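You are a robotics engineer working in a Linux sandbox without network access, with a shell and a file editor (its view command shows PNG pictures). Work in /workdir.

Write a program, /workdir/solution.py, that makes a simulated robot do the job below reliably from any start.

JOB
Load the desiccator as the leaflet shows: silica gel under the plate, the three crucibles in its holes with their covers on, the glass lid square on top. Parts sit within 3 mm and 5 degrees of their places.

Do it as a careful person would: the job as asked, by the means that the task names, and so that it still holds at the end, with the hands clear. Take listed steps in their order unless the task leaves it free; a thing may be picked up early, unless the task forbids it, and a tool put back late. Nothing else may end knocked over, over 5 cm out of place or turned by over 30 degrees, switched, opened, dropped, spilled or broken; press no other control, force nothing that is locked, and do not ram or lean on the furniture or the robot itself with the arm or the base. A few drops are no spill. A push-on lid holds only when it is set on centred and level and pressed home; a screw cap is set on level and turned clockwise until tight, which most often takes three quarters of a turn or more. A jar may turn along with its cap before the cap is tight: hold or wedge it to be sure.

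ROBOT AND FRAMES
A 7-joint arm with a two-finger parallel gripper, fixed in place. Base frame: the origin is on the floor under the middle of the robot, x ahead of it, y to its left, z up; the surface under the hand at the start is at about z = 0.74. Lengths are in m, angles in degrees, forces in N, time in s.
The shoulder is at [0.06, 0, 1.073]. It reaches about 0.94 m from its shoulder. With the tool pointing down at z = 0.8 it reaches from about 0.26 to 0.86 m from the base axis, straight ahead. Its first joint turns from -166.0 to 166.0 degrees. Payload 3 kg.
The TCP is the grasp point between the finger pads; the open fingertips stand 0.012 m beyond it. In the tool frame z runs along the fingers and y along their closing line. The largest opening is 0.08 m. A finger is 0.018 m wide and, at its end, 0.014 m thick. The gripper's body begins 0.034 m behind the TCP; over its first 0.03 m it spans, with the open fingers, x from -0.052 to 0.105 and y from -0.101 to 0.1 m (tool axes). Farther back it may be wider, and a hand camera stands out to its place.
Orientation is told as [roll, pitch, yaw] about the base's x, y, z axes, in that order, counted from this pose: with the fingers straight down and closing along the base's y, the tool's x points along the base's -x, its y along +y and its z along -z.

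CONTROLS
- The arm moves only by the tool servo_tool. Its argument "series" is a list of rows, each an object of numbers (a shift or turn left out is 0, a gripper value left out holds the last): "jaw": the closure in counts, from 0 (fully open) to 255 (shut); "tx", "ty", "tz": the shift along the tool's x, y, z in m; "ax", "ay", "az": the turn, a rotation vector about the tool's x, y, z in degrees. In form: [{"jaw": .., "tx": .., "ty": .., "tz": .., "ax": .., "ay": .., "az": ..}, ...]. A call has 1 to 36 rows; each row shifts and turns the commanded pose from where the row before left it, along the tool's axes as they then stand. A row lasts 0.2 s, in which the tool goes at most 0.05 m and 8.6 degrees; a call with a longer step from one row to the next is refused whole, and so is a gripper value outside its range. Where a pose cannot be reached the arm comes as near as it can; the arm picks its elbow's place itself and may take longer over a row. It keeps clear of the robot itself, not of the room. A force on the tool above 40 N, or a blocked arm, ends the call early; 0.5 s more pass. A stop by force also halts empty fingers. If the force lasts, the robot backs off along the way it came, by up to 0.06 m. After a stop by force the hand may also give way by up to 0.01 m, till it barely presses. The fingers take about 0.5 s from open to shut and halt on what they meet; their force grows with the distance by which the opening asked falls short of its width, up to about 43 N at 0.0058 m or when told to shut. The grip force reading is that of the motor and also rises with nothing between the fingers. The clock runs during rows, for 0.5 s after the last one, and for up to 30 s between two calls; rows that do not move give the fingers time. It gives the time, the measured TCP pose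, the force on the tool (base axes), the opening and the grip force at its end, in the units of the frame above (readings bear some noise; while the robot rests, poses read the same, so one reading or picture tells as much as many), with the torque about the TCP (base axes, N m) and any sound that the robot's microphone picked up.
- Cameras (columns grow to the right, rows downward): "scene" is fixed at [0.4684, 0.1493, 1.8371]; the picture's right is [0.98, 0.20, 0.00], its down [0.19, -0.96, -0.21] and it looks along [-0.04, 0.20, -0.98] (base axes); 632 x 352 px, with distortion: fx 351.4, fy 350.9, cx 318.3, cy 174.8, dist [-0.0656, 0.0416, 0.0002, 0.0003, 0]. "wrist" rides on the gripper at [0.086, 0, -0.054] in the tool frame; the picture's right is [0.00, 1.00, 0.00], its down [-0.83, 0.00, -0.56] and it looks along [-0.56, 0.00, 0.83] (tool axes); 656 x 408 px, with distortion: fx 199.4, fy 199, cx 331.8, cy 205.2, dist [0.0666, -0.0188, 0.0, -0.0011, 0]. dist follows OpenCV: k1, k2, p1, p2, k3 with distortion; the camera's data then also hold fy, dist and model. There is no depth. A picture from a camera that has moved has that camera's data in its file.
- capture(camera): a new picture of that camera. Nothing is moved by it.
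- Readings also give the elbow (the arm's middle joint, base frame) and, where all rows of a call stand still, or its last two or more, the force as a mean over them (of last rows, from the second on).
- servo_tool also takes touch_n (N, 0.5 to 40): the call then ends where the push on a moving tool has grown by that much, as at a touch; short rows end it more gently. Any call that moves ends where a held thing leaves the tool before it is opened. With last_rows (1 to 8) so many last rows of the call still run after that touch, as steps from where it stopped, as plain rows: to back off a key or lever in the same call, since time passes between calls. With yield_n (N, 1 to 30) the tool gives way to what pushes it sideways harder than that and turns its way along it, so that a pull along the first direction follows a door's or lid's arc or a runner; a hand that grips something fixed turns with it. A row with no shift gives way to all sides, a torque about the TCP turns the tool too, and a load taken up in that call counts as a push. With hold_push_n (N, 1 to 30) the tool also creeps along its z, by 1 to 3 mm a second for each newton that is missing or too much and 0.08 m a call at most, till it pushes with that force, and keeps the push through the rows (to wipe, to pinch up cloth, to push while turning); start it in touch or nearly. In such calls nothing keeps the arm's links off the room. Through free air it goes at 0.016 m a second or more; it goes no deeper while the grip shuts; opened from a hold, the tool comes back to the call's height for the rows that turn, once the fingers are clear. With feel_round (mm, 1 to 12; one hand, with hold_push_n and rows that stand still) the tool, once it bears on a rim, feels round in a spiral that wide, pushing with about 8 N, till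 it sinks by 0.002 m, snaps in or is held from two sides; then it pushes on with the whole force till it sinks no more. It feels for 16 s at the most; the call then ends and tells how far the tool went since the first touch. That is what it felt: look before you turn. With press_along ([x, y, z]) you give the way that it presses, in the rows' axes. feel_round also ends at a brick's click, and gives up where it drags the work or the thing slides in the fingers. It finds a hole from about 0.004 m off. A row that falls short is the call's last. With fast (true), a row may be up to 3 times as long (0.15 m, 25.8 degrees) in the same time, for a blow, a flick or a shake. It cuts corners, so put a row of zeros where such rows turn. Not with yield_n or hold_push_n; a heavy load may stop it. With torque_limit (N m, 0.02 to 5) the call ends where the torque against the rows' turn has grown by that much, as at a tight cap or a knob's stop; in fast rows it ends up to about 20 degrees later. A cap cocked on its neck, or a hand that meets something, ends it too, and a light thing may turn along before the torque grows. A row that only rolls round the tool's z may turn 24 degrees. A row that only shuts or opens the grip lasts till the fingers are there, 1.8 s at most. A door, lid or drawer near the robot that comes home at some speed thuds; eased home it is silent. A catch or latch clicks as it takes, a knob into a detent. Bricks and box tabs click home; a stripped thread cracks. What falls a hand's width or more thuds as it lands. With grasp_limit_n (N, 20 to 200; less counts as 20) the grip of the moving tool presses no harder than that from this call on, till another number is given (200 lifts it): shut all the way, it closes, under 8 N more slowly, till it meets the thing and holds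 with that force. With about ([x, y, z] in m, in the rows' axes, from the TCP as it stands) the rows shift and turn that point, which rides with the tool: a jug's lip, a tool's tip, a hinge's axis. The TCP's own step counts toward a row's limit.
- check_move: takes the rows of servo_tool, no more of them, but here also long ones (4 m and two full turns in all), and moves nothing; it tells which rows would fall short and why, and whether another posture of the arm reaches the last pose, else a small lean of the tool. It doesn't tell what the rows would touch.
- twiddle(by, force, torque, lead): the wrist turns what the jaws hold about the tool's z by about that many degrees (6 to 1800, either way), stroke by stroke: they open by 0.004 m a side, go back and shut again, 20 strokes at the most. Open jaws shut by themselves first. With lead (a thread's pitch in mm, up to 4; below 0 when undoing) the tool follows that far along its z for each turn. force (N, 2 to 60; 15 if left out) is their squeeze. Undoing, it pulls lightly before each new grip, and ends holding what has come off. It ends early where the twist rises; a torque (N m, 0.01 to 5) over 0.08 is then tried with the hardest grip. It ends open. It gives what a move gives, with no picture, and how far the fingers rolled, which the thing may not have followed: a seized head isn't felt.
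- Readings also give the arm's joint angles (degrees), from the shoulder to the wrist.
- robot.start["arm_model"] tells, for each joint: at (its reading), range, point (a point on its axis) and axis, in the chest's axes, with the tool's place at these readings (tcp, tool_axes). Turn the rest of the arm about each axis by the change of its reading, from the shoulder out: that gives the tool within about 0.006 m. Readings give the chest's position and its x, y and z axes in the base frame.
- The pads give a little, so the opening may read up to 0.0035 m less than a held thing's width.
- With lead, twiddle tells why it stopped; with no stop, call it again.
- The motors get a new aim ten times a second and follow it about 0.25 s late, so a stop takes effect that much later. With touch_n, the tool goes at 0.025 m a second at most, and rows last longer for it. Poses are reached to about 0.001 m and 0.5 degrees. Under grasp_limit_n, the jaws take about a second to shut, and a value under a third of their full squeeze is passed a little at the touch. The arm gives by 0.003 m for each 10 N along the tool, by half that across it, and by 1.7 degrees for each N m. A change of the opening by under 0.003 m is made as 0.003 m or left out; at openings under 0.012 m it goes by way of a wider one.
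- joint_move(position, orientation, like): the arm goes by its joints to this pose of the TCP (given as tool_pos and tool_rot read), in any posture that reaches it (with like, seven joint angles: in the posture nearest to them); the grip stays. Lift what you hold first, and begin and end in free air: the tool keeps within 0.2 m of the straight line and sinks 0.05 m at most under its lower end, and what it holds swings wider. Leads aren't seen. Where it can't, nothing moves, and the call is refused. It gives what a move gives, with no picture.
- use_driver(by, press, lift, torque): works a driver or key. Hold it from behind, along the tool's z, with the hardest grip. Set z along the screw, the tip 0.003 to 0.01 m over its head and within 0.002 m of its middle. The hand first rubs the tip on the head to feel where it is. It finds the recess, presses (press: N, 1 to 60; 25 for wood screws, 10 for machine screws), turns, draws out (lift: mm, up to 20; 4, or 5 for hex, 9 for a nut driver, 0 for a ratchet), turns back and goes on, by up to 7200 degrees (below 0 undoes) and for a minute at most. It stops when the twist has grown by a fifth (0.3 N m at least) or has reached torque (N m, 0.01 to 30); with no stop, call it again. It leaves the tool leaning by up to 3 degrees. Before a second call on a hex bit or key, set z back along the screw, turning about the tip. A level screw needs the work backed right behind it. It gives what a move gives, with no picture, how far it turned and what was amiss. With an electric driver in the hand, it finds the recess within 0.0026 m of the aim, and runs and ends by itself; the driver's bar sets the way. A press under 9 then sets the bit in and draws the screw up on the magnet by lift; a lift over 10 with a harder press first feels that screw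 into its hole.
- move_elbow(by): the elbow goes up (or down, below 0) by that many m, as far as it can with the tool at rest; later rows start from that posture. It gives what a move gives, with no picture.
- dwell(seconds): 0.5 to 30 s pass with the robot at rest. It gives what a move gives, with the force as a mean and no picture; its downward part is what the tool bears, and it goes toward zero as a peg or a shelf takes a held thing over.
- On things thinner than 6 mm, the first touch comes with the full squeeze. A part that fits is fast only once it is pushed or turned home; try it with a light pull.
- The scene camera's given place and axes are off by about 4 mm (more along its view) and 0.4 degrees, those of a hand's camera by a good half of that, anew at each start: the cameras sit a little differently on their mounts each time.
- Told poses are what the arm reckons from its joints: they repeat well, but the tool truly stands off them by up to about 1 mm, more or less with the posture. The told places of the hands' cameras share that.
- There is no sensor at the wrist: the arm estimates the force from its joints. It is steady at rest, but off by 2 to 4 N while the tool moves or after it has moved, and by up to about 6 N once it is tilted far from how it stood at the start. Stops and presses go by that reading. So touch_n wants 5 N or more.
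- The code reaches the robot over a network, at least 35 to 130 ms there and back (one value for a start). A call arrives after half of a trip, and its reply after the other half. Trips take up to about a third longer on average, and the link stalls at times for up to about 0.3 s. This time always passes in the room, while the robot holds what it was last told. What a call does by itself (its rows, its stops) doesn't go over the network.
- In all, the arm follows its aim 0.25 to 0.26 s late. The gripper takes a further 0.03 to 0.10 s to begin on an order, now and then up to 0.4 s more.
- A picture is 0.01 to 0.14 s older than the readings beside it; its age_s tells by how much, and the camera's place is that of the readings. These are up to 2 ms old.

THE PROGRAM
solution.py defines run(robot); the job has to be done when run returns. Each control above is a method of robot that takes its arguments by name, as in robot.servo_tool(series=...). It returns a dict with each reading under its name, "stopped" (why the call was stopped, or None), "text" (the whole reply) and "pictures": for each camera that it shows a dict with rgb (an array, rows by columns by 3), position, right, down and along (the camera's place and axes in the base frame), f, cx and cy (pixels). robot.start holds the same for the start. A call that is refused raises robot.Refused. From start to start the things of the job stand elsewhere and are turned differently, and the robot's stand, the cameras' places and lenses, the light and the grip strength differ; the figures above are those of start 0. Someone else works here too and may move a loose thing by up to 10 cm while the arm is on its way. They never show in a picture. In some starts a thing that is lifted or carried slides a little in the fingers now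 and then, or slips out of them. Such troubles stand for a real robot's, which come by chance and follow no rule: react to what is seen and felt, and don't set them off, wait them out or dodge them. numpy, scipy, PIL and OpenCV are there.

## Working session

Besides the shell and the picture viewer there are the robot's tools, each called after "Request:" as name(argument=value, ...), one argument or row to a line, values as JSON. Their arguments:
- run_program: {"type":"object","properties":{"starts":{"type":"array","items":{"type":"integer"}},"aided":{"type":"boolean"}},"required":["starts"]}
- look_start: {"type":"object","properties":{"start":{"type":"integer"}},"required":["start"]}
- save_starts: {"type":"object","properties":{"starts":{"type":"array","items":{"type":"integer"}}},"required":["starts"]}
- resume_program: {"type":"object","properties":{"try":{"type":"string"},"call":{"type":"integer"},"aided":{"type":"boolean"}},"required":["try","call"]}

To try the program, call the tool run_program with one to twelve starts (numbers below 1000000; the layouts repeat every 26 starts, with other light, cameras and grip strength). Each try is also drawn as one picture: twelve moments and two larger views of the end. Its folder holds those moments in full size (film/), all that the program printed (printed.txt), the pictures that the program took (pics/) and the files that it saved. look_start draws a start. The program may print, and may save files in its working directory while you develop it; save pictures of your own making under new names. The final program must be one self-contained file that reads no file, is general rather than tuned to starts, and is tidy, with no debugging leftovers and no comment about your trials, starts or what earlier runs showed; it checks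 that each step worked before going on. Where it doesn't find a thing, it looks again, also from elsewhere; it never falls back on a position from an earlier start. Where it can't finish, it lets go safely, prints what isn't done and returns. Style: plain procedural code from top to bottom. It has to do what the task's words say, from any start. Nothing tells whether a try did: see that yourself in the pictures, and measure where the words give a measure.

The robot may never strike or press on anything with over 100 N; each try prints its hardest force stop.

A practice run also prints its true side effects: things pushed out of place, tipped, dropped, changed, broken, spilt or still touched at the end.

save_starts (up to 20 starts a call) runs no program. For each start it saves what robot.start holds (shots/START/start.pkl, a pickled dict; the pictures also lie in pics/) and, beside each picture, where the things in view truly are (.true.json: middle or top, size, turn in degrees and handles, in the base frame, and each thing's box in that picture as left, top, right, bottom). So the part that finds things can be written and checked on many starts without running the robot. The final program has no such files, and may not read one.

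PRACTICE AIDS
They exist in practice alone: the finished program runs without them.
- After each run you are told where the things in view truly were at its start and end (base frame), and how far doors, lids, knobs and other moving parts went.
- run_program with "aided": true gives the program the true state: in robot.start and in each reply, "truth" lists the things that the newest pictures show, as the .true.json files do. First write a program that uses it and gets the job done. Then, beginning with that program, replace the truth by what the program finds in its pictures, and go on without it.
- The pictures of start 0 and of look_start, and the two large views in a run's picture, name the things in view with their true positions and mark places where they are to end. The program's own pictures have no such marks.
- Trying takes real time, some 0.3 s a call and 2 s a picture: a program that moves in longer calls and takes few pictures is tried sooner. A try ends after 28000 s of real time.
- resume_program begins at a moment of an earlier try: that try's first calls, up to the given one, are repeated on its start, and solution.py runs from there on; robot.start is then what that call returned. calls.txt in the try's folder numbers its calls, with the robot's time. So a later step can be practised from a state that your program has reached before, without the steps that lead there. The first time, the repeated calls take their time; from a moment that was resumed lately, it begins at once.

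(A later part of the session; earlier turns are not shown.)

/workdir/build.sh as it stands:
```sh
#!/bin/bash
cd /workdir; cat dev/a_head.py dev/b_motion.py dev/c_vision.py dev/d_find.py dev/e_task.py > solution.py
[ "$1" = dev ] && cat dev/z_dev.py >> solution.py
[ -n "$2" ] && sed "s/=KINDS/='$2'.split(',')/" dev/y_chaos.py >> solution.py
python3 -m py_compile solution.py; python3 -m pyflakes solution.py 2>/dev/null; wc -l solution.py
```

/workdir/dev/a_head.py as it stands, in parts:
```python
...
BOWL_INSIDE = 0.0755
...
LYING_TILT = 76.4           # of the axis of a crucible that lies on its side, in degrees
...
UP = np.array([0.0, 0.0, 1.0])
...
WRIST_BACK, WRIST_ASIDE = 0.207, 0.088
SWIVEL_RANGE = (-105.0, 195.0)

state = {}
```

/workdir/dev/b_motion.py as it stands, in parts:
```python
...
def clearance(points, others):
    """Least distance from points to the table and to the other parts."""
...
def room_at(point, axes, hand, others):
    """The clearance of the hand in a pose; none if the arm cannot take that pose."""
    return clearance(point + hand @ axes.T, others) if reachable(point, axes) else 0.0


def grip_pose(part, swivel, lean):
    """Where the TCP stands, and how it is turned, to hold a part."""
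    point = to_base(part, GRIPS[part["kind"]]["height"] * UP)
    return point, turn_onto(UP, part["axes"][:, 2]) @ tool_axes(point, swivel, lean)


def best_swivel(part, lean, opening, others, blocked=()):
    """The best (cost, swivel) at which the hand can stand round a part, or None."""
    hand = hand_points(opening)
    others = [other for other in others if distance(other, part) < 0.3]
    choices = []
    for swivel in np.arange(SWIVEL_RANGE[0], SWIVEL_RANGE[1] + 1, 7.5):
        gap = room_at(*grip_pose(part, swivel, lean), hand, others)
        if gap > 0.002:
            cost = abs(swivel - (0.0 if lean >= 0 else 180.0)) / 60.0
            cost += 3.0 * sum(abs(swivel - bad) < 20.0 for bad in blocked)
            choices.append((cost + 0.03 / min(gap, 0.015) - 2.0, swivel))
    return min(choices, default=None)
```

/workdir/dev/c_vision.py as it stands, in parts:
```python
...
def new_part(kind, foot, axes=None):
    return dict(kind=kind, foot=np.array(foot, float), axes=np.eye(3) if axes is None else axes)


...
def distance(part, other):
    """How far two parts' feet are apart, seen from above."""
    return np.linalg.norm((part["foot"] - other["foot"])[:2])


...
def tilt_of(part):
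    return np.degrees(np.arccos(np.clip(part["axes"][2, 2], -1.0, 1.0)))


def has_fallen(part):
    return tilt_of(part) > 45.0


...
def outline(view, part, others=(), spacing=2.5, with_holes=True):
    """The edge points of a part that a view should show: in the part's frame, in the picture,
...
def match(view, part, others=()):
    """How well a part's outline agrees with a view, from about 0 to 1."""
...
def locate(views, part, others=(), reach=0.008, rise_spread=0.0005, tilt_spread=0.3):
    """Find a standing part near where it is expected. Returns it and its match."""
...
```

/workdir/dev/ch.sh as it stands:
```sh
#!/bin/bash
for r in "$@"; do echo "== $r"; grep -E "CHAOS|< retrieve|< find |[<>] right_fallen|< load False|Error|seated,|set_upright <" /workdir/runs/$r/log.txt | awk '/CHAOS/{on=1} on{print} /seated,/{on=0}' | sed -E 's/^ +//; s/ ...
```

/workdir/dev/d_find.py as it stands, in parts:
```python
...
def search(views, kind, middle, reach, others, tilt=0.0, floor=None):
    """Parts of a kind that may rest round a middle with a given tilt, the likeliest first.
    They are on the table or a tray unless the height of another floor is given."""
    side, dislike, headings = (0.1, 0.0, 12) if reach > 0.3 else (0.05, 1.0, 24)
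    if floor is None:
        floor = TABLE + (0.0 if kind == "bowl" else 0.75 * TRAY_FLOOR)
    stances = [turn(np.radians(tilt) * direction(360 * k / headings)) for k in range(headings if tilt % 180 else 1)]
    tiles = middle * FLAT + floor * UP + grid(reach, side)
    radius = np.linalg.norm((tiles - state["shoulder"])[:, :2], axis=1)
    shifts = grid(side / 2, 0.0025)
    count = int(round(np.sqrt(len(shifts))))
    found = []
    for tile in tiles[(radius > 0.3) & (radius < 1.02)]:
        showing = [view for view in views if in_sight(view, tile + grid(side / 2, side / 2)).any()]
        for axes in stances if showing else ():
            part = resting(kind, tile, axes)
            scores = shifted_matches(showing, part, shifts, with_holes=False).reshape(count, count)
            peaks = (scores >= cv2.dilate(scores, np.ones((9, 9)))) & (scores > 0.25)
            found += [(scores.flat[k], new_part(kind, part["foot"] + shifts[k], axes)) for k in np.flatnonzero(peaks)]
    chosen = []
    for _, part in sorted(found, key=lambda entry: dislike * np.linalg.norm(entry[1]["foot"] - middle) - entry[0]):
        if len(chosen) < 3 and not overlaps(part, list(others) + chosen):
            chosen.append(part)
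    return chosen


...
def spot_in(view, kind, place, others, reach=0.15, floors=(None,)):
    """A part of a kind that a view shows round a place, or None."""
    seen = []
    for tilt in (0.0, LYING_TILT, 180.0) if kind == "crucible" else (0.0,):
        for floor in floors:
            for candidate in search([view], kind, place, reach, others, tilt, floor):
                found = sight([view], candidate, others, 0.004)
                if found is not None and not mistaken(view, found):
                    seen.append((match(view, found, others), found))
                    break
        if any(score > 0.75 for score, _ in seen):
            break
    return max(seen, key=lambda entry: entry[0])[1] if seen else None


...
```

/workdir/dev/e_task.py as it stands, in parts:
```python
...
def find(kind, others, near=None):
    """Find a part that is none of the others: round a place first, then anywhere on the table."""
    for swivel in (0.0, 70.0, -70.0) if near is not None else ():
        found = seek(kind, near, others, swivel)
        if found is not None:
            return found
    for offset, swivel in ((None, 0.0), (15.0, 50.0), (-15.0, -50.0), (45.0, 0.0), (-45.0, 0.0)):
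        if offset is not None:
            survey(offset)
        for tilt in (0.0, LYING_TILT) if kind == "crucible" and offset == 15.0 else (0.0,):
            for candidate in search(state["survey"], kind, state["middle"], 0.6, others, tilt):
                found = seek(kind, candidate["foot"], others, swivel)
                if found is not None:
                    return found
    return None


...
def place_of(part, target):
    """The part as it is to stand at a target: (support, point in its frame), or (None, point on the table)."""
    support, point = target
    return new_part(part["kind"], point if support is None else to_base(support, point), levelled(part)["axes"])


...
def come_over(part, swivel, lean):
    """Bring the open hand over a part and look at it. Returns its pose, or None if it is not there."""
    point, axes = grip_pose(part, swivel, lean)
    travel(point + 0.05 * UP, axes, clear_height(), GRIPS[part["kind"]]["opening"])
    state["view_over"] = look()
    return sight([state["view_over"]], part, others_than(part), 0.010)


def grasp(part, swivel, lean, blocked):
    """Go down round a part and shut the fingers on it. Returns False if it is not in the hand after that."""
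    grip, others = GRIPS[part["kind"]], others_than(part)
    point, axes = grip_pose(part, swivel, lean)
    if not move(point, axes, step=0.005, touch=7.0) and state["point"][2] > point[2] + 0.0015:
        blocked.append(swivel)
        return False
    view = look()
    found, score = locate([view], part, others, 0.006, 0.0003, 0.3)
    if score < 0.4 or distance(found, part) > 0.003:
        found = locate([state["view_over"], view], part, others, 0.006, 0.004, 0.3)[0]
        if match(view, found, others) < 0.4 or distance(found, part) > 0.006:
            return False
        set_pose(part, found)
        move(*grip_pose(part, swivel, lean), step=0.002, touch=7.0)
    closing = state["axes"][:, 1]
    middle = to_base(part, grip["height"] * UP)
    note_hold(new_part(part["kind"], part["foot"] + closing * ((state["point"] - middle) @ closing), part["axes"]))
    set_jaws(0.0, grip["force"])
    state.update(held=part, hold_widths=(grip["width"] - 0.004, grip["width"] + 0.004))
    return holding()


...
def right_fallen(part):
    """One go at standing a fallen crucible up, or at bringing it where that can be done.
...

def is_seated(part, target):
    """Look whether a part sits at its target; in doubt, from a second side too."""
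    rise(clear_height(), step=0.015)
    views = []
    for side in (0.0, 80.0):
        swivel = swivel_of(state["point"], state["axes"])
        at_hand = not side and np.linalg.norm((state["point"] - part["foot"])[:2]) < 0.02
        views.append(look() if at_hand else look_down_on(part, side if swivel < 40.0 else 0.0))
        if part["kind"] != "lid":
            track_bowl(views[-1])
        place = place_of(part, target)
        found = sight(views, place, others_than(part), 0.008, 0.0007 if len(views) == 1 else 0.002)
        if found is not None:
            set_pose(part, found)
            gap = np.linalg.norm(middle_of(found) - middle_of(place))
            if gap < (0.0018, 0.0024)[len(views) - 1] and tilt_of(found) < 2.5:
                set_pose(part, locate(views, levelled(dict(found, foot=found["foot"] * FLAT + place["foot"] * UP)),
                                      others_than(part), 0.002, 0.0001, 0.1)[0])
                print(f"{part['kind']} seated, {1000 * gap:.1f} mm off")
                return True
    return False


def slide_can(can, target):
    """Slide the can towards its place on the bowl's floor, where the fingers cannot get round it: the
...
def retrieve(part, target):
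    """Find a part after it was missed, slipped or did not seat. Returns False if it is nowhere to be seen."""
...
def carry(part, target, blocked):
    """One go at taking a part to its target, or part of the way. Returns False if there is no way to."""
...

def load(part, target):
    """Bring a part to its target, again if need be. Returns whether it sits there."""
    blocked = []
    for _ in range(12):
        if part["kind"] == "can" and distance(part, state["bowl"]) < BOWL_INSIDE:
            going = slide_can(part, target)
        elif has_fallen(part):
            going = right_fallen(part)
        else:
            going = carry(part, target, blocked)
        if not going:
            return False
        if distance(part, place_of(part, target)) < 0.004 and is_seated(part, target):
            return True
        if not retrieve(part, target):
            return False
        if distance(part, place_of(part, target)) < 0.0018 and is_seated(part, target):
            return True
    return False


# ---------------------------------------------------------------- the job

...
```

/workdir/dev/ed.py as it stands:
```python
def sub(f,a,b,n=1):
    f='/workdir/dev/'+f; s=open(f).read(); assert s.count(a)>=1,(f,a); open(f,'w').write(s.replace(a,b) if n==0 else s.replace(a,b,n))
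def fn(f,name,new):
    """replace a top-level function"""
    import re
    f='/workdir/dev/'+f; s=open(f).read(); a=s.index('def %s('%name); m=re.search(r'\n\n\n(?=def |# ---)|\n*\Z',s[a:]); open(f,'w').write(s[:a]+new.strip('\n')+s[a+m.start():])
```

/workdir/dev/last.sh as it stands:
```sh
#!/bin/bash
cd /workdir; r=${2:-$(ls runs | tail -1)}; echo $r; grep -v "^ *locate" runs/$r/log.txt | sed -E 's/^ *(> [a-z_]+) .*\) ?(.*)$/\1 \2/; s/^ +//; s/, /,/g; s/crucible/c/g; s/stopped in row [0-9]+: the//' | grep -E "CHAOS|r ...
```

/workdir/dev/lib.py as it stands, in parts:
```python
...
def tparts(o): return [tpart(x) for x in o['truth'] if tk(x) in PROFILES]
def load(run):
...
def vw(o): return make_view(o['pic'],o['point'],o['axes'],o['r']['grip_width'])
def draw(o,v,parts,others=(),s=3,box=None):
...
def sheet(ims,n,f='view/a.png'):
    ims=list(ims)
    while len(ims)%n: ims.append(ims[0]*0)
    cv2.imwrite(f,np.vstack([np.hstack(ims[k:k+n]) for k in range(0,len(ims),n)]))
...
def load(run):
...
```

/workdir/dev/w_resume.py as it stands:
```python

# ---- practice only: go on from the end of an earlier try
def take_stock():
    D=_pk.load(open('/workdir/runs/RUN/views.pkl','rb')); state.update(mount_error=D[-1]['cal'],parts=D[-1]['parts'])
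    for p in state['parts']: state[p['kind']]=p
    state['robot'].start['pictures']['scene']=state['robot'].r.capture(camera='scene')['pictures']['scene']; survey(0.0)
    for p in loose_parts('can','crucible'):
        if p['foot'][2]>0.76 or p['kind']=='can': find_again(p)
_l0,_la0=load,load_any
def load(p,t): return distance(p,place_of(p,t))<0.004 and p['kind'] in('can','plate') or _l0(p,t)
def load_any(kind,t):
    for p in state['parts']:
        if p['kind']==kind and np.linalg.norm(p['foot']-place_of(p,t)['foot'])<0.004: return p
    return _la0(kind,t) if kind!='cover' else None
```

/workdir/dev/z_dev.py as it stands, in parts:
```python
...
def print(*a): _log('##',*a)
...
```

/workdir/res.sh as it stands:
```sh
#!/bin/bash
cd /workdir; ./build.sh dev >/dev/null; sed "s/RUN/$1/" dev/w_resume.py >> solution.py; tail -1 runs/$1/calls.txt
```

Request:
resume_program(
  try="023_start23",
  call=168,
  aided=true,
)

```text
start 23: the program ran to its end; ended at 299 s after 13 calls; force stops 0; side effects: none; picture: runs/027_start23/film.png
truly, at the start (base frame, m): desiccator bowl middle [0.528, 0.324, 0.783], turned -50.0 degrees; silica gel can middle [0.938, -0.006, 0.755], turned 117.0 degrees; porcelain plate middle [0.299, 0.409, 0.77], turned -20.0 degrees; crucible middle [0.725, 0.204, 0.764], turned -45.0 degrees; crucible cover middle [0.605, 0.085, 0.751], turned -164.0 degrees; crucible middle [0.776, 0.153, 0.764], turned -45.0 degrees; crucible cover middle [0.717, 0.093, 0.755], turned -45.0 degrees; crucible middle [0.827, 0.102, 0.764], turned -45.0 degrees; crucible cover middle [0.769, 0.041, 0.755], turned -45.0 degrees; desiccator lid middle [0.424, 0.558, 0.783], turned -40.0 degrees; desiccator tray middle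 [0.367, 0.491, 0.745], turned -40.0 degrees
truly, at the end (base frame, m): desiccator bowl middle [0.528, 0.324, 0.783], turned -50.0 degrees; porcelain plate middle [0.527, 0.326, 0.812], turned -45.0 degrees; crucible middle [0.627, 0.32, 0.755], turned 3.0 degrees; crucible cover middle [0.605, 0.085, 0.751], turned -164.0 degrees; crucible middle [0.537, 0.288, 0.794], turned 50.0 degrees; crucible cover middle [0.717, 0.093, 0.755], turned -45.0 degrees; crucible middle [0.555, 0.354, 0.794], turned -9.0 degrees; crucible cover middle [0.769, 0.041, 0.755], turned -45.0 degrees; desiccator lid middle [0.424, 0.558, 0.783], turned -40.0 degrees; crucible tray middle [0.771, 0.099, 0.745], turned -45.0 degrees; desiccator tray middle [0.367, 0.491, 0.745], turned -40.0 degrees
cru 99.1/77 cru 37.1/1 cru 40.4/1 cov 251.1/0 cov 298.5/0 cov 371.7/0 lid 256.1/0 pla 2.2/0 can 2.2/0
cpu 6 pics 5 find_again:1 right_fallen:2 ['Not done: a crucible is not in its hole, nor are the steps after that.']
```

```bash
cd /workdir; dev/last.sh; ./res.sh 021_start23
```

```text
027_start23
< find <c [628.7,325.3,781.2] 177 err[1,5,6] t77> t=292
> right_fallen <c [628.7,325.3,781.2] 177 err[1,5,6] t77>
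< right_fallen False t=292
< load False t=292
> right_fallen <c [628.7,325.3,781.2] 177 err[1,5,6] t77>
< right_fallen False t=292
< load False t=292
159 245.0 s capture
```

Request:
resume_program(
  try="021_start23",
  call=158,
  aided=true,
)

```text
start 23: the program ran to its end; ended at 777 s after 341 calls; force stops 0; side effects: none; picture: runs/028_start23/film.png
truly, at the start (base frame, m): desiccator bowl middle [0.528, 0.324, 0.783], turned -50.0 degrees; silica gel can middle [0.938, -0.006, 0.755], turned 117.0 degrees; porcelain plate middle [0.299, 0.409, 0.77], turned -20.0 degrees; crucible middle [0.725, 0.204, 0.764], turned -45.0 degrees; crucible cover middle [0.605, 0.085, 0.751], turned -164.0 degrees; crucible middle [0.776, 0.153, 0.764], turned -45.0 degrees; crucible cover middle [0.717, 0.093, 0.755], turned -45.0 degrees; crucible middle [0.827, 0.102, 0.764], turned -45.0 degrees; crucible cover middle [0.769, 0.041, 0.755], turned -45.0 degrees; desiccator lid middle [0.424, 0.558, 0.783], turned -40.0 degrees; desiccator tray middle [0.367, 0.491, 0.745], turned -40.0 degrees
truly, at the end (base frame, m): desiccator bowl middle [0.528, 0.326, 0.783], turned -51.0 degrees; porcelain plate middle [0.527, 0.328, 0.812], turned -49.0 degrees; crucible middle [0.557, 0.353, 0.794], turned -16.0 degrees; crucible cover middle [0.605, 0.085, 0.751], turned -164.0 degrees; crucible middle [0.535, 0.29, 0.794], turned 46.0 degrees; crucible cover middle [0.717, 0.093, 0.755], turned -45.0 degrees; crucible middle [0.49, 0.34, 0.794], turned -70.0 degrees; crucible cover middle [0.769, 0.041, 0.755], turned -45.0 degrees; desiccator lid middle [0.424, 0.558, 0.783], turned -40.0 degrees; desiccator tray middle [0.367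, 0.491, 0.745], turned -40.0 degrees
cru 39.6/2 cru 36.7/2 cru 40.5/3 cov 253.0/0 cov 300.0/0 cov 373.2/0 lid 254.2/0 pla 2.2/0 can 1.0/0
cpu 36 pics 92 pick_up:7 set_upright:11 slide_can:1 find_again:5 let_go:1 draw_nearer:2 ['Not done: a crucible is not in its hole, nor are the steps after that.']
```

```bash
cd /workdir; dev/last.sh 16; ./res.sh 025_start3
```

```text
028_start23
< find <can [977.6,6.5,741.4] 0 err[0,1,1] t0> t=252
> draw_nearer <can [977.6,6.5,741.4] 0 err[0,1,1] t0>
move [0.9547,0.0063,0.7811] at [0.9558,0.0052,0.7851]  force on the tool changed by as much  [-1.0,-1.0,1.5] 0.0
< draw_nearer True t=272
< find <can [974.5,5.6,740.8] 0 err[0,1,1] t0> t=278
> draw_nearer <can [974.5,5.6,740.8] 0 err[0,1,1] t0>
move [0.9556,0.0055,0.7805] at [0.9559,0.0041,0.7853]  force on the tool changed by as much  [-1.0,-1.6,-0.4] 0.0
< draw_nearer True t=297
< find <can [947.3,1.7,741.1] 0 err[0,1,1] t0> t=303
move [0.9387,0.0012,0.8895] at [0.9387,0.0021,0.889]  held thing left the tool; the commande [-0.6,0.3,-1.6] 0.0
< find <can [930.9,-6.4,741.3] 0 err[0,1,1] t0> t=328
< find <can [572.1,166.1,743.3] 0 err[0,0,3] t0> t=364
move [0.471,0.2767,0.7933] at [0.4714,0.2761,0.7997]  force on the tool changed by as much a [-0.2,0.6,1.3] 0.0794
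## can seated,1.3 mm off
< load True t=414
move [0.5282,0.3248,0.8274] at [0.5293,0.3244,0.8309]  force on the tool changed by as much  [0.5,0.9,-2.8] 0.0136
97 160.9 s capture
```

Request:
resume_program(
  try="025_start3",
  call=96,
  aided=true,
)

```text
start 3: the program ran to its end; ended at 1037 s after 513 calls; force stops 0; side effects: none; picture: runs/029_start3/film.png
truly, at the start (base frame, m): desiccator bowl middle [0.62, 0.345, 0.783], turned -47.0 degrees; silica gel can middle [0.859, 0.028, 0.759], turned 44.0 degrees; porcelain plate middle [0.337, 0.458, 0.77], turned -34.0 degrees; crucible middle [0.761, 0.239, 0.764], turned -45.0 degrees; crucible cover middle [0.69, 0.085, 0.753], turned 139.0 degrees; crucible middle [0.812, 0.188, 0.764], turned -45.0 degrees; crucible cover middle [0.752, 0.129, 0.755], turned -45.0 degrees; crucible middle [0.863, 0.137, 0.764], turned -45.0 degrees; crucible cover middle [0.805, 0.076, 0.755], turned -45.0 degrees; desiccator lid middle [0.494, 0.572, 0.783], turned -54.0 degrees; crucible tray middle [0.806, 0.134, 0.745], turned -45.0 degrees
truly, at the end (base frame, m): desiccator bowl middle [0.62, 0.345, 0.783], turned -47.0 degrees; silica gel can middle [0.622, 0.345, 0.761], turned 74.0 degrees; porcelain plate middle [0.622, 0.345, 0.812], turned -61.0 degrees; crucible middle [0.656, 0.364, 0.794], turned -157.0 degrees; crucible cover middle [0.69, 0.085, 0.753], turned 139.0 degrees; crucible middle [0.589, 0.366, 0.794], turned -91.0 degrees; crucible cover middle [0.753, 0.126, 0.755], turned -46.0 degrees; crucible middle [0.6, 0.209, 0.76], turned -131.0 degrees; crucible cover middle [0.805, 0.076, 0.755], turned -45.0 degrees; desiccator lid middle [0.494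, 0.572, 0.783], turned -54.0 degrees; crucible tray middle [0.806, 0.134, 0.745], turned -45.0 degrees
cru 40.7/0 cru 37.4/0 cru 137.5/0 cov 269.3/7 cov 256.2/0 cov 326.5/0 lid 259.6/0 pla 2.0/0 can 2.0/0
cpu 90 pics 162 pick_up:48 find_again:50 let_go:46 right_fallen:3 ['Not done: a crucible is not in its hole, nor are the steps after that.']
```

```bash
cd /workdir; dev/last.sh 40
```

```text
029_start3
< find <c [750.4,229.2,756.8] 77 err[-1,0,2] t77> t=171
< find <c [848.6,163.2,752.1] 70 err[23,-11,-5] t0> t=175
> right_fallen <c [848.6,163.2,752.1] 70 err[23,-11,-5] t0>
< right_fallen True t=182
< find <c [750.0,193.2,761.2] 81 err[-1,0,4] t81> t=187
> right_fallen <c [750.0,193.2,761.2] 81 err[-1,0,4] t81>
move [0.6015,0.2024,0.7758] at [0.6011,0.2022,0.7794]  force on the tool changed by as much a [-1.6,-1.1,3.1] 0.0389
move [0.6011,0.2022,0.7758] at [0.6012,0.2021,0.7794]  force on the tool changed by as much a [-2.0,-0.9,3.5] 0.0389
< right_fallen True t=217
< find <c [599.1,208.8,743.0] 0 err[-1,0,3] t0> t=221
< find <c [599.2,209.1,742.3] 0 err[-1,0,2] t0> t=237
< find <c [599.2,208.7,742.7] 0 err[-1,0,3] t0> t=252
< find <c [598.9,209.1,742.6] 0 err[-1,0,3] t0> t=268
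< find <c [599.2,209.0,742.6] 0 err[-1,0,3] t0> t=283
< find <c [599.2,209.0,742.8] 0 err[-1,0,3] t0> t=299
< find <c [599.2,209.1,742.7] 0 err[-1,0,3] t0> t=315
< find <c [599.5,209.1,742.5] 0 err[-1,0,2] t0> t=331
< find <c [599.4,209.1,742.6] 0 err[-1,0,3] t0> t=346
< find <c [599.2,209.0,742.9] 0 err[-1,0,3] t0> t=361
< find <c [599.4,209.0,742.6] 0 err[-1,0,3] t0> t=376
< load False t=376
> right_fallen <c [750.4,229.2,756.8] 77 err[-1,0,2] t77>
< right_fallen True t=405
< find <c [619.3,116.2,742.4] 0 err[-2,0,2] t0> t=410
move [0.6541,0.3637,0.8134] at [0.6537,0.364,0.8175]  force on the tool changed by as much a [0.7,-3.9,1.8] 0.0382
## c seated,1.0 mm off
< load True t=440
< find <c [599.1,209.1,742.9] 0 err[-1,0,3] t0> t=457
< find <c [599.5,208.6,742.9] 0 err[-1,0,3] t0> t=472
< find <c [599.5,208.8,743.1] 0 err[-1,0,3] t0> t=487
< find <c [599.3,209.2,742.8] 0 err[-1,0,3] t0> t=502
< find <c [599.3,208.9,742.7] 0 err[-1,0,3] t0> t=518
< find <c [599.3,208.9,742.7] 0 err[-1,0,3] t0> t=534
< find <c [599.3,208.8,742.8] 0 err[-1,0,3] t0> t=548
< find <c [599.1,209.2,742.8] 0 err[-1,0,3] t0> t=563
< find <c [599.1,208.8,742.8] 0 err[-1,0,3] t0> t=579
< find <c [599.3,208.8,742.8] 0 err[-1,0,3] t0> t=594
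< find <c [599.3,208.7,742.5] 0 err[-1,0,3] t0> t=609
< find <c [599.3,208.8,742.8] 0 err[-1,0,3] t0> t=624
< load False t=624
```

```bash
cd /workdir; F='s/^ *(> [a-z_]+) .*\) ?(.*)$/\1 \2/; s/^ +//; s/, /,/g; s/crucible/c/g'; awk '/< find <crucible \[599.2, 209.1/{on=1} on' runs/029_start3/log.txt | sed -E "$F" | cut -c1-130 | sed -n 4,16p; echo; awk '/> set_upright/{n++} n==3' runs/028_start23/log.txt | sed -E "$F" | cut -c1-130 | head -32
```

```text
plan_grip (-90 0)
> come_over <c [599.2,209.1,742.3] 0 err[-1,0,2] t0> -90 0
pic 14 call 48
locate (<c [600.1,211.8,742.7] 0 err[0,3,3] t0> 0.9007)
locate (<c [600.0,211.6,742.3] 0 err[0,3,2] t0> 0.9122)
< come_over <c [600.1,211.8,742.7] 0 err[0,3,3] t0> t=242
> pick_up 
pic 15 call 50
locate (<c [595.4,215.8,742.7] 0 err[-5,7,3] t0> 0.1902)
locate (<c [599.7,212.5,743.7] 0 err[0,3,4] t0> 0.4887)
< pick_up False t=246
> let_go 0
< let_go None t=249

> set_upright 
pic 62 call 215
locate (<c [490.6,338.2,774.6] 1 err[0,1,1] t2> 0.8565)
move [0.4918,0.3387,0.8124] at [0.4919,0.3382,0.8167] stopped in row 3: the force on the tool changed by as much a [-0.2,-2.2,2.3]
press_home [0.4918,0.3387,0.8164] [0.4919,0.3383,0.8165] [-0.8,-4.0,7.9]
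< set_upright None t=605
> is_seated 
move [0.4919,0.3382,0.8875] at [0.4906,0.3389,0.8842] None [0.1,-0.1,-1.0] 0.0473
pic 63 call 222
locate (<bowl [528.8,325.9,740.2] 0 err[1,2,0] t0> 0.8405)
locate (<c [491.8,339.0,774.3] 0 err[1,2,0] t2> 0.9174)
locate (<c [491.0,337.9,774.5] 2 err[0,2,1] t2> 0.9494)
pic 64 call 225
locate (<bowl [529.1,325.1,740.6] 0 err[1,1,1] t0> 0.9462)
locate (<c [492.0,338.7,773.8] 0 err[1,2,0] t2> 0.9166)
locate (<c [491.6,337.8,773.8] 2 err[1,1,0] t2> 0.9298)
< is_seated False t=613
> retrieve 
pic 65 call 227
locate (<bowl [528.7,325.3,740.2] 0 err[1,1,0] t0> 0.9245)
locate (<c [491.5,337.5,775.7] 0 err[1,0,2] t2> 0.9579)
locate (<c [491.2,336.5,774.9] 2 err[0,0,1] t2> 0.9678)
< retrieve True t=616
plan_grip (-52.5 0)
> come_over <c [491.5,337.5,775.7] 0 err[1,0,2] t2> -52.5 0
pic 66 call 230
locate (<c [490.5,339.1,775.9] 0 err[-1,2,2] t2> 0.8684)
locate (<c [489.2,337.9,776.3] 3 err[-1,2,2] t2> 0.9336)
< come_over <c [489.2,337.9,776.3] 3 err[-1,2,2] t2> t=620
```

```bash
cd /workdir; cat > dev/t_g.py <<'E'
exec(open('/workdir/dev/lib.py').read())
D=load('/workdir/runs/029_start3'); ims=[]; V=[]
for k in (13,14,15):
    o=D[k]; state['mount_error']=o['cal']; v=vw(o); V.append(v)
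    T=min([p for p in tparts(o) if p['kind']=='crucible'],key=lambda p:abs(p['foot'][0]-.6)); f,s=locate([v],T,(),0.002,0.0003,0.1)
    print(k,np.round((f['foot']-T['foot'])*1000,1),s,[round(locate([v],new_part('crucible',T['foot']+UP*z),(),0.008,0.0001,0.1)[1],2) for z in (-.002,0,.002,.004)]); ims.append(draw(o,v,[f],(),s=3,box=400))
for z in (0,.002,.004):
    for vs in (V[:2],V[1:]):
        f,s=locate(vs,new_part('crucible',T['foot']+UP*z),(),0.006,0.003,0.1); print(z,np.round((f['foot']-T['foot'])*1000,1),round(s,2),end=' | ')
    print()
sheet(ims,3)
E
python3 dev/t_g.py
```

```text
13 [0.1 0.4 0. ] 0.758248426543527 [np.float64(0.71), np.float64(0.76), np.float64(0.8), np.float64(0.84)]
14 [0.9 0.9 0.1] 0.9159545111667907 [np.float64(0.83), np.float64(0.92), np.float64(0.92), np.float64(0.82)]
15 [-1.4  0.8  0.1] 0.12117324295121883 [np.float64(0.13), np.float64(0.13), np.float64(0.16), np.float64(0.17)]
0 [ 0.9  0.6 -0.3] 0.81 | 0 [ 1.1  0.6 -0.5] 0.5 | 
0.002 [ 0.9  0.7 -0.3] 0.81 | 0.002 [ 1.1  0.6 -0.5] 0.5 | 
0.004 [ 0.9  0.7 -0.3] 0.81 | 0.004 [-0.3  3.5  3.7] 0.42 | 
```

View /workdir/view/a.png

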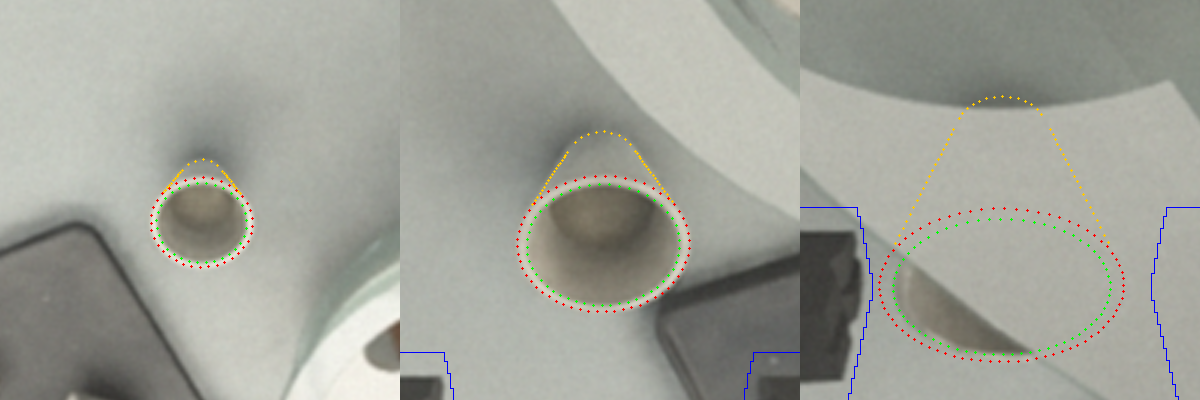

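```bash
cd /workdir; cat > dev/t_two.py <<'E'
exec(open('/workdir/dev/lib.py').read()); import re
R={}
for run in sys.argv[1:]:
    D=load('/workdir/runs/'+run); seen=[]; pic=None
    for l in open('/workdir/runs/%s/log.txt'%run):
        m=re.match(r'\s*pic (\d+)',l)
        if m: pic=int(m.group(1))
        m=re.match(r'\s*(< seek|> come_over|< come_over) <(\w+) (\[.*?\])',l)
        if not m: continue
        p=new_part(m.group(2),np.array(eval(m.group(3)))/1000)
        if m.group(1)=='< seek': seen.append((p,pic))
        elif m.group(1)=='> come_over': prior=p
        else:
            q,k=min([s for s in seen[::-1] if s[0]['kind']==p['kind']],key=lambda s:distance(s[0],prior))
            if distance(q,prior)>0.003: continue
            o=D[pic]; state['mount_error']=o['cal']; T=min([t for t in tparts(o) if t['kind']==p['kind']],key=lambda t:distance(t,p))
            if T['tilt']>2: continue
            v=vw(o); oth=[x for x in o['parts'] if distance(x,prior)>0.01]
            two=locate([vw(D[k]),v],p,oth,0.002,0.003,0.1)[0]; two=locate([v],two,oth,0.002,0.0001,0.1)[0]
            R.setdefault(p['kind'],[]).append([*((p['foot']-T['foot'])@o['axes'][:,[0,1]]),p['foot'][2]-T['foot'][2],*((two['foot']-T['foot'])@o['axes'][:,[0,1]]),two['foot'][2]-T['foot'][2]])
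for k,a in R.items(): a=np.array(a)*1000; print(k,len(a),a.mean(0).round(1),a.std(0).round(1),np.abs(a).max(0).round(1))
E
python3 dev/t_two.py 022_start{1,2,4,5,6,9,12,13} 023_start{16,17,20,22,24,25,8}
```

```text
can 20 [ 0.7  0.   0.3  0.4  0.  -0.1] [0.8 0.5 0.8 0.8 0.5 0.5] [2.3 1.1 2.  1.6 1.1 0.8]
plate 11 [ 0.1  0.2 -0.   0.2  0.2  0. ] [0.2 0.4 0.2 0.3 0.4 0.2] [0.5 0.9 0.3 0.7 0.9 0.3]
crucible 46 [0.4 0.1 0.2 0.4 0.1 0.1] [0.6 0.5 0.3 0.6 0.5 0.3] [1.8 1.4 1.2 2.3 1.4 0.9]
cover 42 [ 0.4  0.  -0.1  0.5  0.  -0. ] [0.6 0.4 0.4 0.6 0.4 0.4] [2.  0.8 0.9 1.9 0.8 0.9]
lid 17 [0.5 0.  0.2 0.5 0.  0.2] [0.6 0.5 0.2 0.6 0.5 0.2] [1.9 1.2 0.6 1.9 1.2 0.6]
```

```bash
cd /workdir; python3 - <<'E'
exec(open('/workdir/dev/ed.py').read())
sub('a_head.py','SWIVEL_RANGE =','LINE_OF_SIGHT = np.linspace(0.45, 1.0, 8)[:, None] * [0.086, 0.0, -0.054]     # of the camera, in the tool frame\nSWIVEL_RANGE =')
sub('b_motion.py','''        gap = room_at(*grip_pose(part, swivel, lean), hand, others)
        if gap > 0.002:
            cost = abs(swivel - (0.0 if lean >= 0 else 180.0)) / 60.0
''','''        point, axes = grip_pose(part, swivel, lean)
        gap = room_at(point, axes, hand, others)
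        if gap > 0.002:
            cost = abs(swivel - (0.0 if lean >= 0 else 180.0)) / 60.0
            cost += 2.0 * (clearance(point + LINE_OF_SIGHT @ axes.T, others) < 0.002)
''')
sub('d_find.py','(0.0, LYING_TILT, 180.0)','(0.0, LYING_TILT)')
sub('d_find.py','headings if tilt % 180 else 1','headings if tilt else 1')
sub('e_task.py','''    if score < 0.4 or distance(found, part) > 0.003:
        found = locate([state''','''    hidden = len(outline(view, part, others)[0]) < 0.5 * len(outline(view, part)[0])
    if not hidden and (score < 0.4 or distance(found, part) > 0.003):
        found = locate([state''')
sub('e_task.py','''def is_seated(part, target):
    """Look whether a part sits at its target; in doubt, from a second side too."""''','''def is_seated(part, target, strict=False):
    """Look whether a part sits at its target; in doubt, from a second side too."""
    most_gap, most_tilt = (0.0022, 2.5) if strict else (0.0027, 4.0)''')
sub('e_task.py','''            if gap < (0.0018, 0.0024)[len(views) - 1] and tilt_of(found) < 2.5:''','''            if gap < (most_gap if side else 0.0018) and tilt_of(found) < (most_tilt if side else 2.5):''')
fn('e_task.py','load','''
def load(part, target):
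    """Bring a part to its target, again if need be, at first aiming well within the tolerance.
    Returns whether it sits there."""
    blocked, misses = [], 0
    for _ in range(12):
        if part["kind"] == "can" and distance(part, state["bowl"]) < BOWL_INSIDE:
            going = slide_can(part, target)
        elif has_fallen(part):
            going = right_fallen(part)
        else:
            going = carry(part, target, blocked)
        if distance(part, place_of(part, target)) < 0.004:
            if is_seated(part, target, strict=going and misses < 3):
                return True
            misses += 1
        if not going or not retrieve(part, target):
            return False
        if distance(part, place_of(part, target)) < 0.0018 and is_seated(part, target, strict=True):
            return True
    return False
''')
E
./build.sh dev crucible
```

```text
1588 solution.py
```

Request:
run_program(
  starts=[0,2,4,5,7,10],
  aided=true,
)

```text
start 0: the program ran to its end; ended at 658 s after 370 calls; force stops 0; side effects: none; picture: runs/030_start0/film.png
truly, at the start (base frame, m): desiccator bowl middle [0.516, 0.454, 0.783], turned -26.0 degrees; silica gel can middle [0.808, 0.092, 0.755], turned -9.0 degrees; porcelain plate middle [0.262, 0.552, 0.77], turned -21.0 degrees; crucible middle [0.655, 0.345, 0.764], turned -45.0 degrees; crucible cover middle [0.55, 0.224, 0.753], turned -169.0 degrees; crucible middle [0.706, 0.294, 0.764], turned -45.0 degrees; crucible cover middle [0.646, 0.235, 0.755], turned -45.0 degrees; crucible middle [0.757, 0.243, 0.764], turned -45.0 degrees; crucible cover middle [0.699, 0.182, 0.755], turned -45.0 degrees; desiccator lid middle [0.389, 0.699, 0.783], turned -41.0 degrees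; desiccator tray middle [0.331, 0.632, 0.745], turned -41.0 degrees
truly, at the end (base frame, m): desiccator bowl middle [0.516, 0.454, 0.783], turned -26.0 degrees; silica gel can middle [0.516, 0.455, 0.761], turned 29.0 degrees; porcelain plate middle [0.517, 0.455, 0.812], turned -47.0 degrees; crucible middle [0.586, 0.387, 0.755], turned -114.0 degrees; crucible cover middle [0.55, 0.224, 0.753], turned -169.0 degrees; crucible middle [0.768, 0.361, 0.755], turned 77.0 degrees; crucible cover middle [0.646, 0.235, 0.755], turned -45.0 degrees; crucible middle [0.545, 0.482, 0.794], turned -116.0 degrees; crucible cover middle [0.699, 0.182, 0.755], turned -45.0 degrees; desiccator lid middle [0.389, 0.699, 0.783], turned -41.0 degrees; desiccator tray middle [0.331, 0.632, 0.745], turned -41.0 degrees; crucible tray middle [0.7, 0.241, 0.745], turned -45.0 degrees
cru 172.5/0 cru 40.3/0 cru 40.3/0 cru 96.9/77 cru 268.6/77 cru 40.3/0 cov 232.5/7 cov 254.7/0 cov 327.8/0 lid 276.0/0 pla 1.4/0 can 1.0/0
cpu 179 pics 135 pick_up:6 find_again:26 let_go:3 right_fallen:27 ['Not done: a crucible is not in its hole, nor are the steps after that.']

start 2: the program ran to its end; ended at 302 s after 189 calls; force stops 0; side effects: none; picture: runs/030_start2/film.png
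truly, at the start (base frame, m): desiccator bowl middle [0.549, 0.521, 0.783], turned -51.0 degrees; silica gel can middle [0.854, 0.118, 0.755], turned 174.0 degrees; porcelain plate middle [0.244, 0.629, 0.77], turned -37.0 degrees; crucible middle [0.694, 0.369, 0.764], turned -43.0 degrees; crucible cover middle [0.621, 0.218, 0.753], turned 111.0 degrees; crucible middle [0.747, 0.32, 0.764], turned -43.0 degrees; crucible cover middle [0.69, 0.258, 0.755], turned -43.0 degrees; crucible middle [0.8, 0.271, 0.764], turned -43.0 degrees; crucible cover middle [0.744, 0.208, 0.755], turned -43.0 degrees; desiccator lid middle [0.407, 0.734, 0.783], turned -57.0 degrees
truly, at the end (base frame, m): desiccator bowl middle [0.549, 0.521, 0.783], turned -51.0 degrees; silica gel can middle [0.55, 0.521, 0.761], turned -147.0 degrees; porcelain plate middle [0.55, 0.523, 0.812], turned -64.0 degrees; crucible middle [0.585, 0.54, 0.794], turned 2.0 degrees; crucible cover middle [0.621, 0.218, 0.753], turned 111.0 degrees; crucible middle [0.518, 0.544, 0.794], turned -169.0 degrees; crucible cover middle [0.69, 0.258, 0.755], turned -43.0 degrees; crucible middle [0.8, 0.271, 0.764], turned -43.0 degrees; crucible cover middle [0.744, 0.208, 0.755], turned -43.0 degrees; desiccator lid middle [0.407, 0.734, 0.783], turned -57.0 degrees; desiccator tray middle [0.333, 0.686, 0.745], turned -57.0 degrees
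cru 40.7/1 cru 38.6/0 cru 354.3/0 cov 311.4/7 cov 298.4/0 cov 368.8/0 lid 256.0/0 pla 2.2/0 can 1.0/0
cpu 36 pics 58 pick_up:6 set_upright:1 find_again:1 let_go:2 right_fallen:5 ['Not done: a crucible is not in its hole, nor are the steps after that.']

start 4: the program ran to its end; ended at 184 s after 112 calls; force stops 0; side effects: none; picture: runs/030_start4/film.png
truly, at the start (base frame, m): desiccator bowl middle [0.474, 0.411, 0.783], turned -38.0 degrees; silica gel can middle [0.878, 0.115, 0.755], turned -17.0 degrees; porcelain plate middle [0.221, 0.485, 0.77], turned -25.0 degrees; crucible middle [0.619, 0.31, 0.764], turned -45.0 degrees; crucible cover middle [0.539, 0.24, 0.755], turned 64.0 degrees; crucible middle [0.67, 0.259, 0.764], turned -45.0 degrees; crucible cover middle [0.611, 0.199, 0.755], turned -45.0 degrees; crucible middle [0.721, 0.208, 0.764], turned -45.0 degrees; crucible cover middle [0.663, 0.147, 0.755], turned -45.0 degrees; desiccator lid middle [0.358, 0.623, 0.783], turned -45.0 degrees; desiccator tray middle [0.296, 0.56, 0.745], turned -45.0 degrees
truly, at the end (base frame, m): desiccator bowl middle [0.474, 0.411, 0.783], turned -38.0 degrees; silica gel can middle [0.473, 0.412, 0.761], turned 14.0 degrees; porcelain plate middle [0.474, 0.412, 0.812], turned -52.0 degrees; crucible middle [0.591, 0.405, 0.755], turned 124.0 degrees; crucible cover middle [0.539, 0.24, 0.755], turned 64.0 degrees; crucible middle [0.57, 0.366, 0.76], turned -32.0 degrees; crucible cover middle [0.611, 0.199, 0.755], turned -45.0 degrees; crucible middle [0.721, 0.208, 0.764], turned -45.0 degrees; crucible cover middle [0.663, 0.147, 0.755], turned -45.0 degrees; desiccator lid middle [0.358, 0.623, 0.783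], turned -45.0 degrees; desiccator tray middle [0.296, 0.56, 0.745], turned -45.0 degrees; crucible tray middle [0.665, 0.205, 0.745], turned -45.0 degrees
cru 176.7/0 cru 99.8/77 cru 248.0/0 cru 117.2/77 cru 106.0/0 cru 319.7/0 cov 182.9/0 cov 252.4/0 cov 324.7/0 lid 241.7/0 pla 1.0/0 can 1.4/0
cpu 32 pics 39 pick_up:4 find_again:1 let_go:2 right_fallen:2 ['Not done: a crucible is not in its hole, nor are the steps after that.']

start 5: the program ran to its end; ended at 455 s after 277 calls; force stops 0; side effects: none; picture: runs/030_start5/film.png
truly, at the start (base frame, m): desiccator bowl middle [0.498, 0.501, 0.783], turned -53.0 degrees; silica gel can middle [0.797, 0.055, 0.755], turned 66.0 degrees; porcelain plate middle [0.262, 0.58, 0.77], turned -24.0 degrees; crucible middle [0.69, 0.38, 0.764], turned -45.0 degrees; crucible cover middle [0.614, 0.296, 0.755], turned 161.0 degrees; crucible middle [0.741, 0.33, 0.764], turned -45.0 degrees; crucible cover middle [0.682, 0.27, 0.755], turned -45.0 degrees; crucible middle [0.792, 0.279, 0.764], turned -45.0 degrees; crucible cover middle [0.734, 0.218, 0.755], turned -45.0 degrees; desiccator lid middle [0.396, 0.719, 0.783], turned -44.0 degrees; crucible tray middle [0.735, 0.276, 0.745], turned -45.0 degrees
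truly, at the end (base frame, m): desiccator bowl middle [0.489, 0.447, 0.783], turned -52.0 degrees; silica gel can middle [0.49, 0.447, 0.761], turned 107.0 degrees; porcelain plate middle [0.489, 0.448, 0.812], turned -48.0 degrees; crucible middle [0.536, 0.422, 0.807], turned -64.0 degrees; crucible cover middle [0.614, 0.296, 0.755], turned 161.0 degrees; crucible middle [0.519, 0.474, 0.794], turned 127.0 degrees; crucible cover middle [0.682, 0.27, 0.755], turned -45.0 degrees; crucible middle [0.453, 0.46, 0.794], turned -98.0 degrees; crucible cover middle [0.734, 0.218, 0.755], turned -45.0 degrees; desiccator lid middle [0.396, 0.719, 0.783], turned -44.0 degrees; desiccator tray middle [0.335, 0.656, 0.745], turned -44.0 degrees
cru 53.2/77 cru 40.4/0 cru 38.3/0 cov 196.0/0 cov 261.9/0 cov 335.4/0 lid 287.5/0 pla 1.0/0 can 1.0/0
cpu 66 pics 88 pick_up:7 set_upright:1 slide_can:1 find_again:7 find_bowl:1 let_go:3 right_fallen:7 ['Not done: a crucible is not in its hole, nor are the steps after that.']

start 7: the program ran to its end; ended at 553 s after 325 calls; force stops 0; side effects: none; picture: runs/030_start7/film.png
truly, at the start (base frame, m): desiccator bowl middle [0.62, 0.458, 0.783], turned -48.0 degrees; silica gel can middle [0.883, 0.062, 0.755], turned 136.0 degrees; porcelain plate middle [0.338, 0.55, 0.77], turned -27.0 degrees; crucible middle [0.725, 0.345, 0.764], turned -45.0 degrees; crucible cover middle [0.56, 0.301, 0.751], turned 126.0 degrees; crucible middle [0.776, 0.294, 0.764], turned -45.0 degrees; crucible cover middle [0.717, 0.235, 0.755], turned -45.0 degrees; crucible middle [0.827, 0.243, 0.764], turned -45.0 degrees; crucible cover middle [0.769, 0.182, 0.755], turned -45.0 degrees; desiccator lid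 middle [0.481, 0.681, 0.783], turned -47.0 degrees
truly, at the end (base frame, m): desiccator bowl middle [0.62, 0.459, 0.783], turned -49.0 degrees; porcelain plate middle [0.621, 0.46, 0.812], turned -52.0 degrees; crucible middle [0.585, 0.475, 0.794], turned -49.0 degrees; crucible cover middle [0.56, 0.301, 0.751], turned 126.0 degrees; crucible middle [0.776, 0.294, 0.764], turned -45.0 degrees; crucible cover middle [0.717, 0.235, 0.755], turned -45.0 degrees; crucible middle [0.652, 0.484, 0.794], turned -17.0 degrees; crucible cover middle [0.769, 0.182, 0.755], turned -45.0 degrees; desiccator lid middle [0.481, 0.681, 0.783], turned -47.0 degrees; desiccator tray middle [0.416, 0.621, 0.745], turned -47.0 degrees
cru 38.5/2 cru 227.1/0 cru 40.6/0 cov 169.0/0 cov 244.1/0 cov 314.5/0 lid 261.9/0 pla 1.4/0 can 2.2/0
cpu 55 pics 95 pick_up:7 set_upright:5 slide_can:1 find_again:5 let_go:3 right_fallen:4 ['Not done: a crucible is not in its hole, nor are the steps after that.']

start 10: the program ran to its end; ended at 346 s after 200 calls; force stops 0; side effects: none; picture: runs/030_start10/film.png
truly, at the start (base frame, m): desiccator bowl middle [0.614, 0.349, 0.783], turned -48.0 degrees; silica gel can middle [0.869, -0.064, 0.755], turned -75.0 degrees; porcelain plate middle [0.348, 0.423, 0.77], turned -26.0 degrees; crucible middle [0.767, 0.221, 0.764], turned -48.0 degrees; crucible cover middle [0.669, 0.147, 0.755], turned 69.0 degrees; crucible middle [0.815, 0.168, 0.764], turned -48.0 degrees; crucible cover middle [0.753, 0.112, 0.755], turned -48.0 degrees; crucible middle [0.863, 0.114, 0.764], turned -48.0 degrees; crucible cover middle [0.802, 0.056, 0.755], turned -48.0 degrees; desiccator lid middle [0.486, 0.559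, 0.783], turned -46.0 degrees; desiccator tray middle [0.423, 0.497, 0.745], turned -46.0 degrees
truly, at the end (base frame, m): desiccator bowl middle [0.614, 0.349, 0.783], turned -48.0 degrees; silica gel can middle [0.614, 0.349, 0.761], turned -38.0 degrees; porcelain plate middle [0.614, 0.349, 0.812], turned -49.0 degrees; crucible middle [0.617, 0.314, 0.803], turned 49.0 degrees; crucible cover middle [0.669, 0.147, 0.755], turned 69.0 degrees; crucible middle [0.816, 0.167, 0.764], turned -49.0 degrees; crucible cover middle [0.753, 0.112, 0.755], turned -48.0 degrees; crucible middle [0.644, 0.375, 0.794], turned -67.0 degrees; crucible cover middle [0.802, 0.056, 0.755], turned -48.0 degrees; desiccator lid middle [0.486, 0.559, 0.783], turned -46.0 degrees; desiccator tray middle [0.423, 0.497, 0.745], turned -46.0 degrees
cru 198.1/0 cru 35.1/38 cru 271.9/0 cru 39.7/0 cov 209.4/0 cov 274.8/0 cov 348.1/0 lid 245.9/0 pla 0.0/0 can 0.0/0
cpu 46 pics 61 pick_up:5 slide_can:1 find_again:5 let_go:2 right_fallen:4 ['Not done: a crucible is not in its hole, nor are the steps after that.']
```

```bash
cd /workdir; dev/ch.sh $(ls runs | grep ^030) | cut -c1-420
```

```text
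== 030_start0

CHAOS c 1 7 < find <c [600,407,753] 76 err[9,-7,3] t77> < r > rf <c [600,407,753] 76 err[9,-7,3] t77> < rf True < find <c [611,416,749] 76 err[19,2,0] t77> < r > rf <c [611,416,749] 76 err[19,2,0] t77> < rf True < find <c [601,409,755] 76 err[10,-6,5] t77> < r > rf <c [601,409,755] 76 err[10,-6,5] t77> < rf True < find <c [598,405,752] 76 err[6,-10,2] t77> < r > rf <c [598,405,752] 76 err[6,-10,2] t77> < rf True < fi
CHAOS c 5 10 < find <c [563,373,752] 70 err[-10,-27,4] t77> < r > rf <c [563,373,752] 70 err[-10,-27,4] t77> < rf False < load False 
CHAOS c 5 12 < find <c [659,355,743] 0 err[1,0,-1] t0> < find <c [604,410,753] 77 err[32,10,3] t77> < find <c [561,365,751] 81 err[-11,-36,-1] t77> < r > rf <c [561,365,751] 81 err[-11,-36,-1] t77> < rf False < load False > rf <c [604,410,753] 77 err[32,10,3] t77> < rf True < find <c [605,411,749] 76 err[34,11,0] t77> < r > rf <c [605,411,749] 76 err[34,11,0] t77> < rf True < find <c [605,411,750] 76 err[33,10,1] t77

== 030_start10

CHAOS c 4 13 < find <c [858,171,759] 78 err[24,0,0] t0> < r > rf <c [858,171,759] 78 err[24,0,0] t0> < rf True < find <c [792,218,752] 71 err[2,0,-1] t69> < r > rf <c [792,218,752] 71 err[2,0,-1] t69> < rf True < find <c [620,222,752] 78 err[0,-1,2] t77> < r > rf <c [620,222,752] 78 err[0,-1,2] t77> < rf True < find <c [603,193,742] 0 err[-1,-1,2] t0> < r ## c seated,0.4 mm off 
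CHAOS c 13 15 < r < find <c [663,387,755] 74 err[31,27,-33] t0> < r > rf <c [663,387,755] 74 err[31,27,-33] t0> < rf False < load False 

== 030_start2

CHAOS c 6 8 < r ## c seated,1.2 mm off 
CHAOS c 7 12 < r > rf <c [585,476,802] 76 err[-1,1,0] t77> < rf True < find <c [535,317,742] 0 err[-2,0,2] t0> < r < r > set_upright <c [515,545,774] 6 err[-1,0,1] t6> -82.5 0 () ## c seated,1.8 mm off 

== 030_start4

CHAOS c 1 7 < find <c [561,368,753] 76 err[-16,-51,3] t77> < r > rf <c [561,368,753] 76 err[-16,-51,3] t77> < rf False < load False 
CHAOS c 5 10 < r > rf <c [445,416,803] 78 err[-142,59,48] t0> < rf False < load False 

== 030_start5

CHAOS c 5 8 < find <c [576,518,749] 75 err[12,54,-92] t0> < r > rf <c [576,518,749] 75 err[12,54,-92] t0> < rf True < find <c [778,348,752] 74 err[22,6,-6] t0> < r > rf <c [778,348,752] 74 err[22,6,-6] t0> < rf False < load False 
CHAOS c 3 10 < find <c [688,347,755] 78 err[0,1,1] t77> < r > rf <c [688,347,755] 78 err[0,1,1] t77> < rf True < find <c [658,472,742] 0 err[-2,-1,3] t0> < r ## c seated,0.8 mm off 
CHAOS c 3 14 < find <c [705,325,743] 0 err[0,1,-1] t0> < r < r > set_upright <c [450,461,774] 3 err[-1,0,1] t3> -67.5 0 () ## c seated,1.1 mm off 

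== 030_start7

CHAOS c 0 11 < find <c [825,243,743] 0 err[0,1,-1] t0> < r ## c seated,0.8 mm off 
CHAOS c 14 17 < r > rf <c [602,458,804] 77 err[1,0,2] t77> < rf True < r > rf <c [601,457,803] 77 err[0,0,1] t77> < rf True < find <c [489,363,752] 78 err[0,0,1] t77> < r > rf <c [489,363,752] 78 err[0,0,1] t77> < rf True < find <c [477,363,751] 77 err[0,0,1] t77> < r > rf <c [477,363,751] 77 err[0,0,1] t77> < rf True < find <c [448,361,742] 0 err[-2,-1,2] t0> < r < r > set_upright <c [583,474,775] 3 err[-1,2,1] t3> 
```

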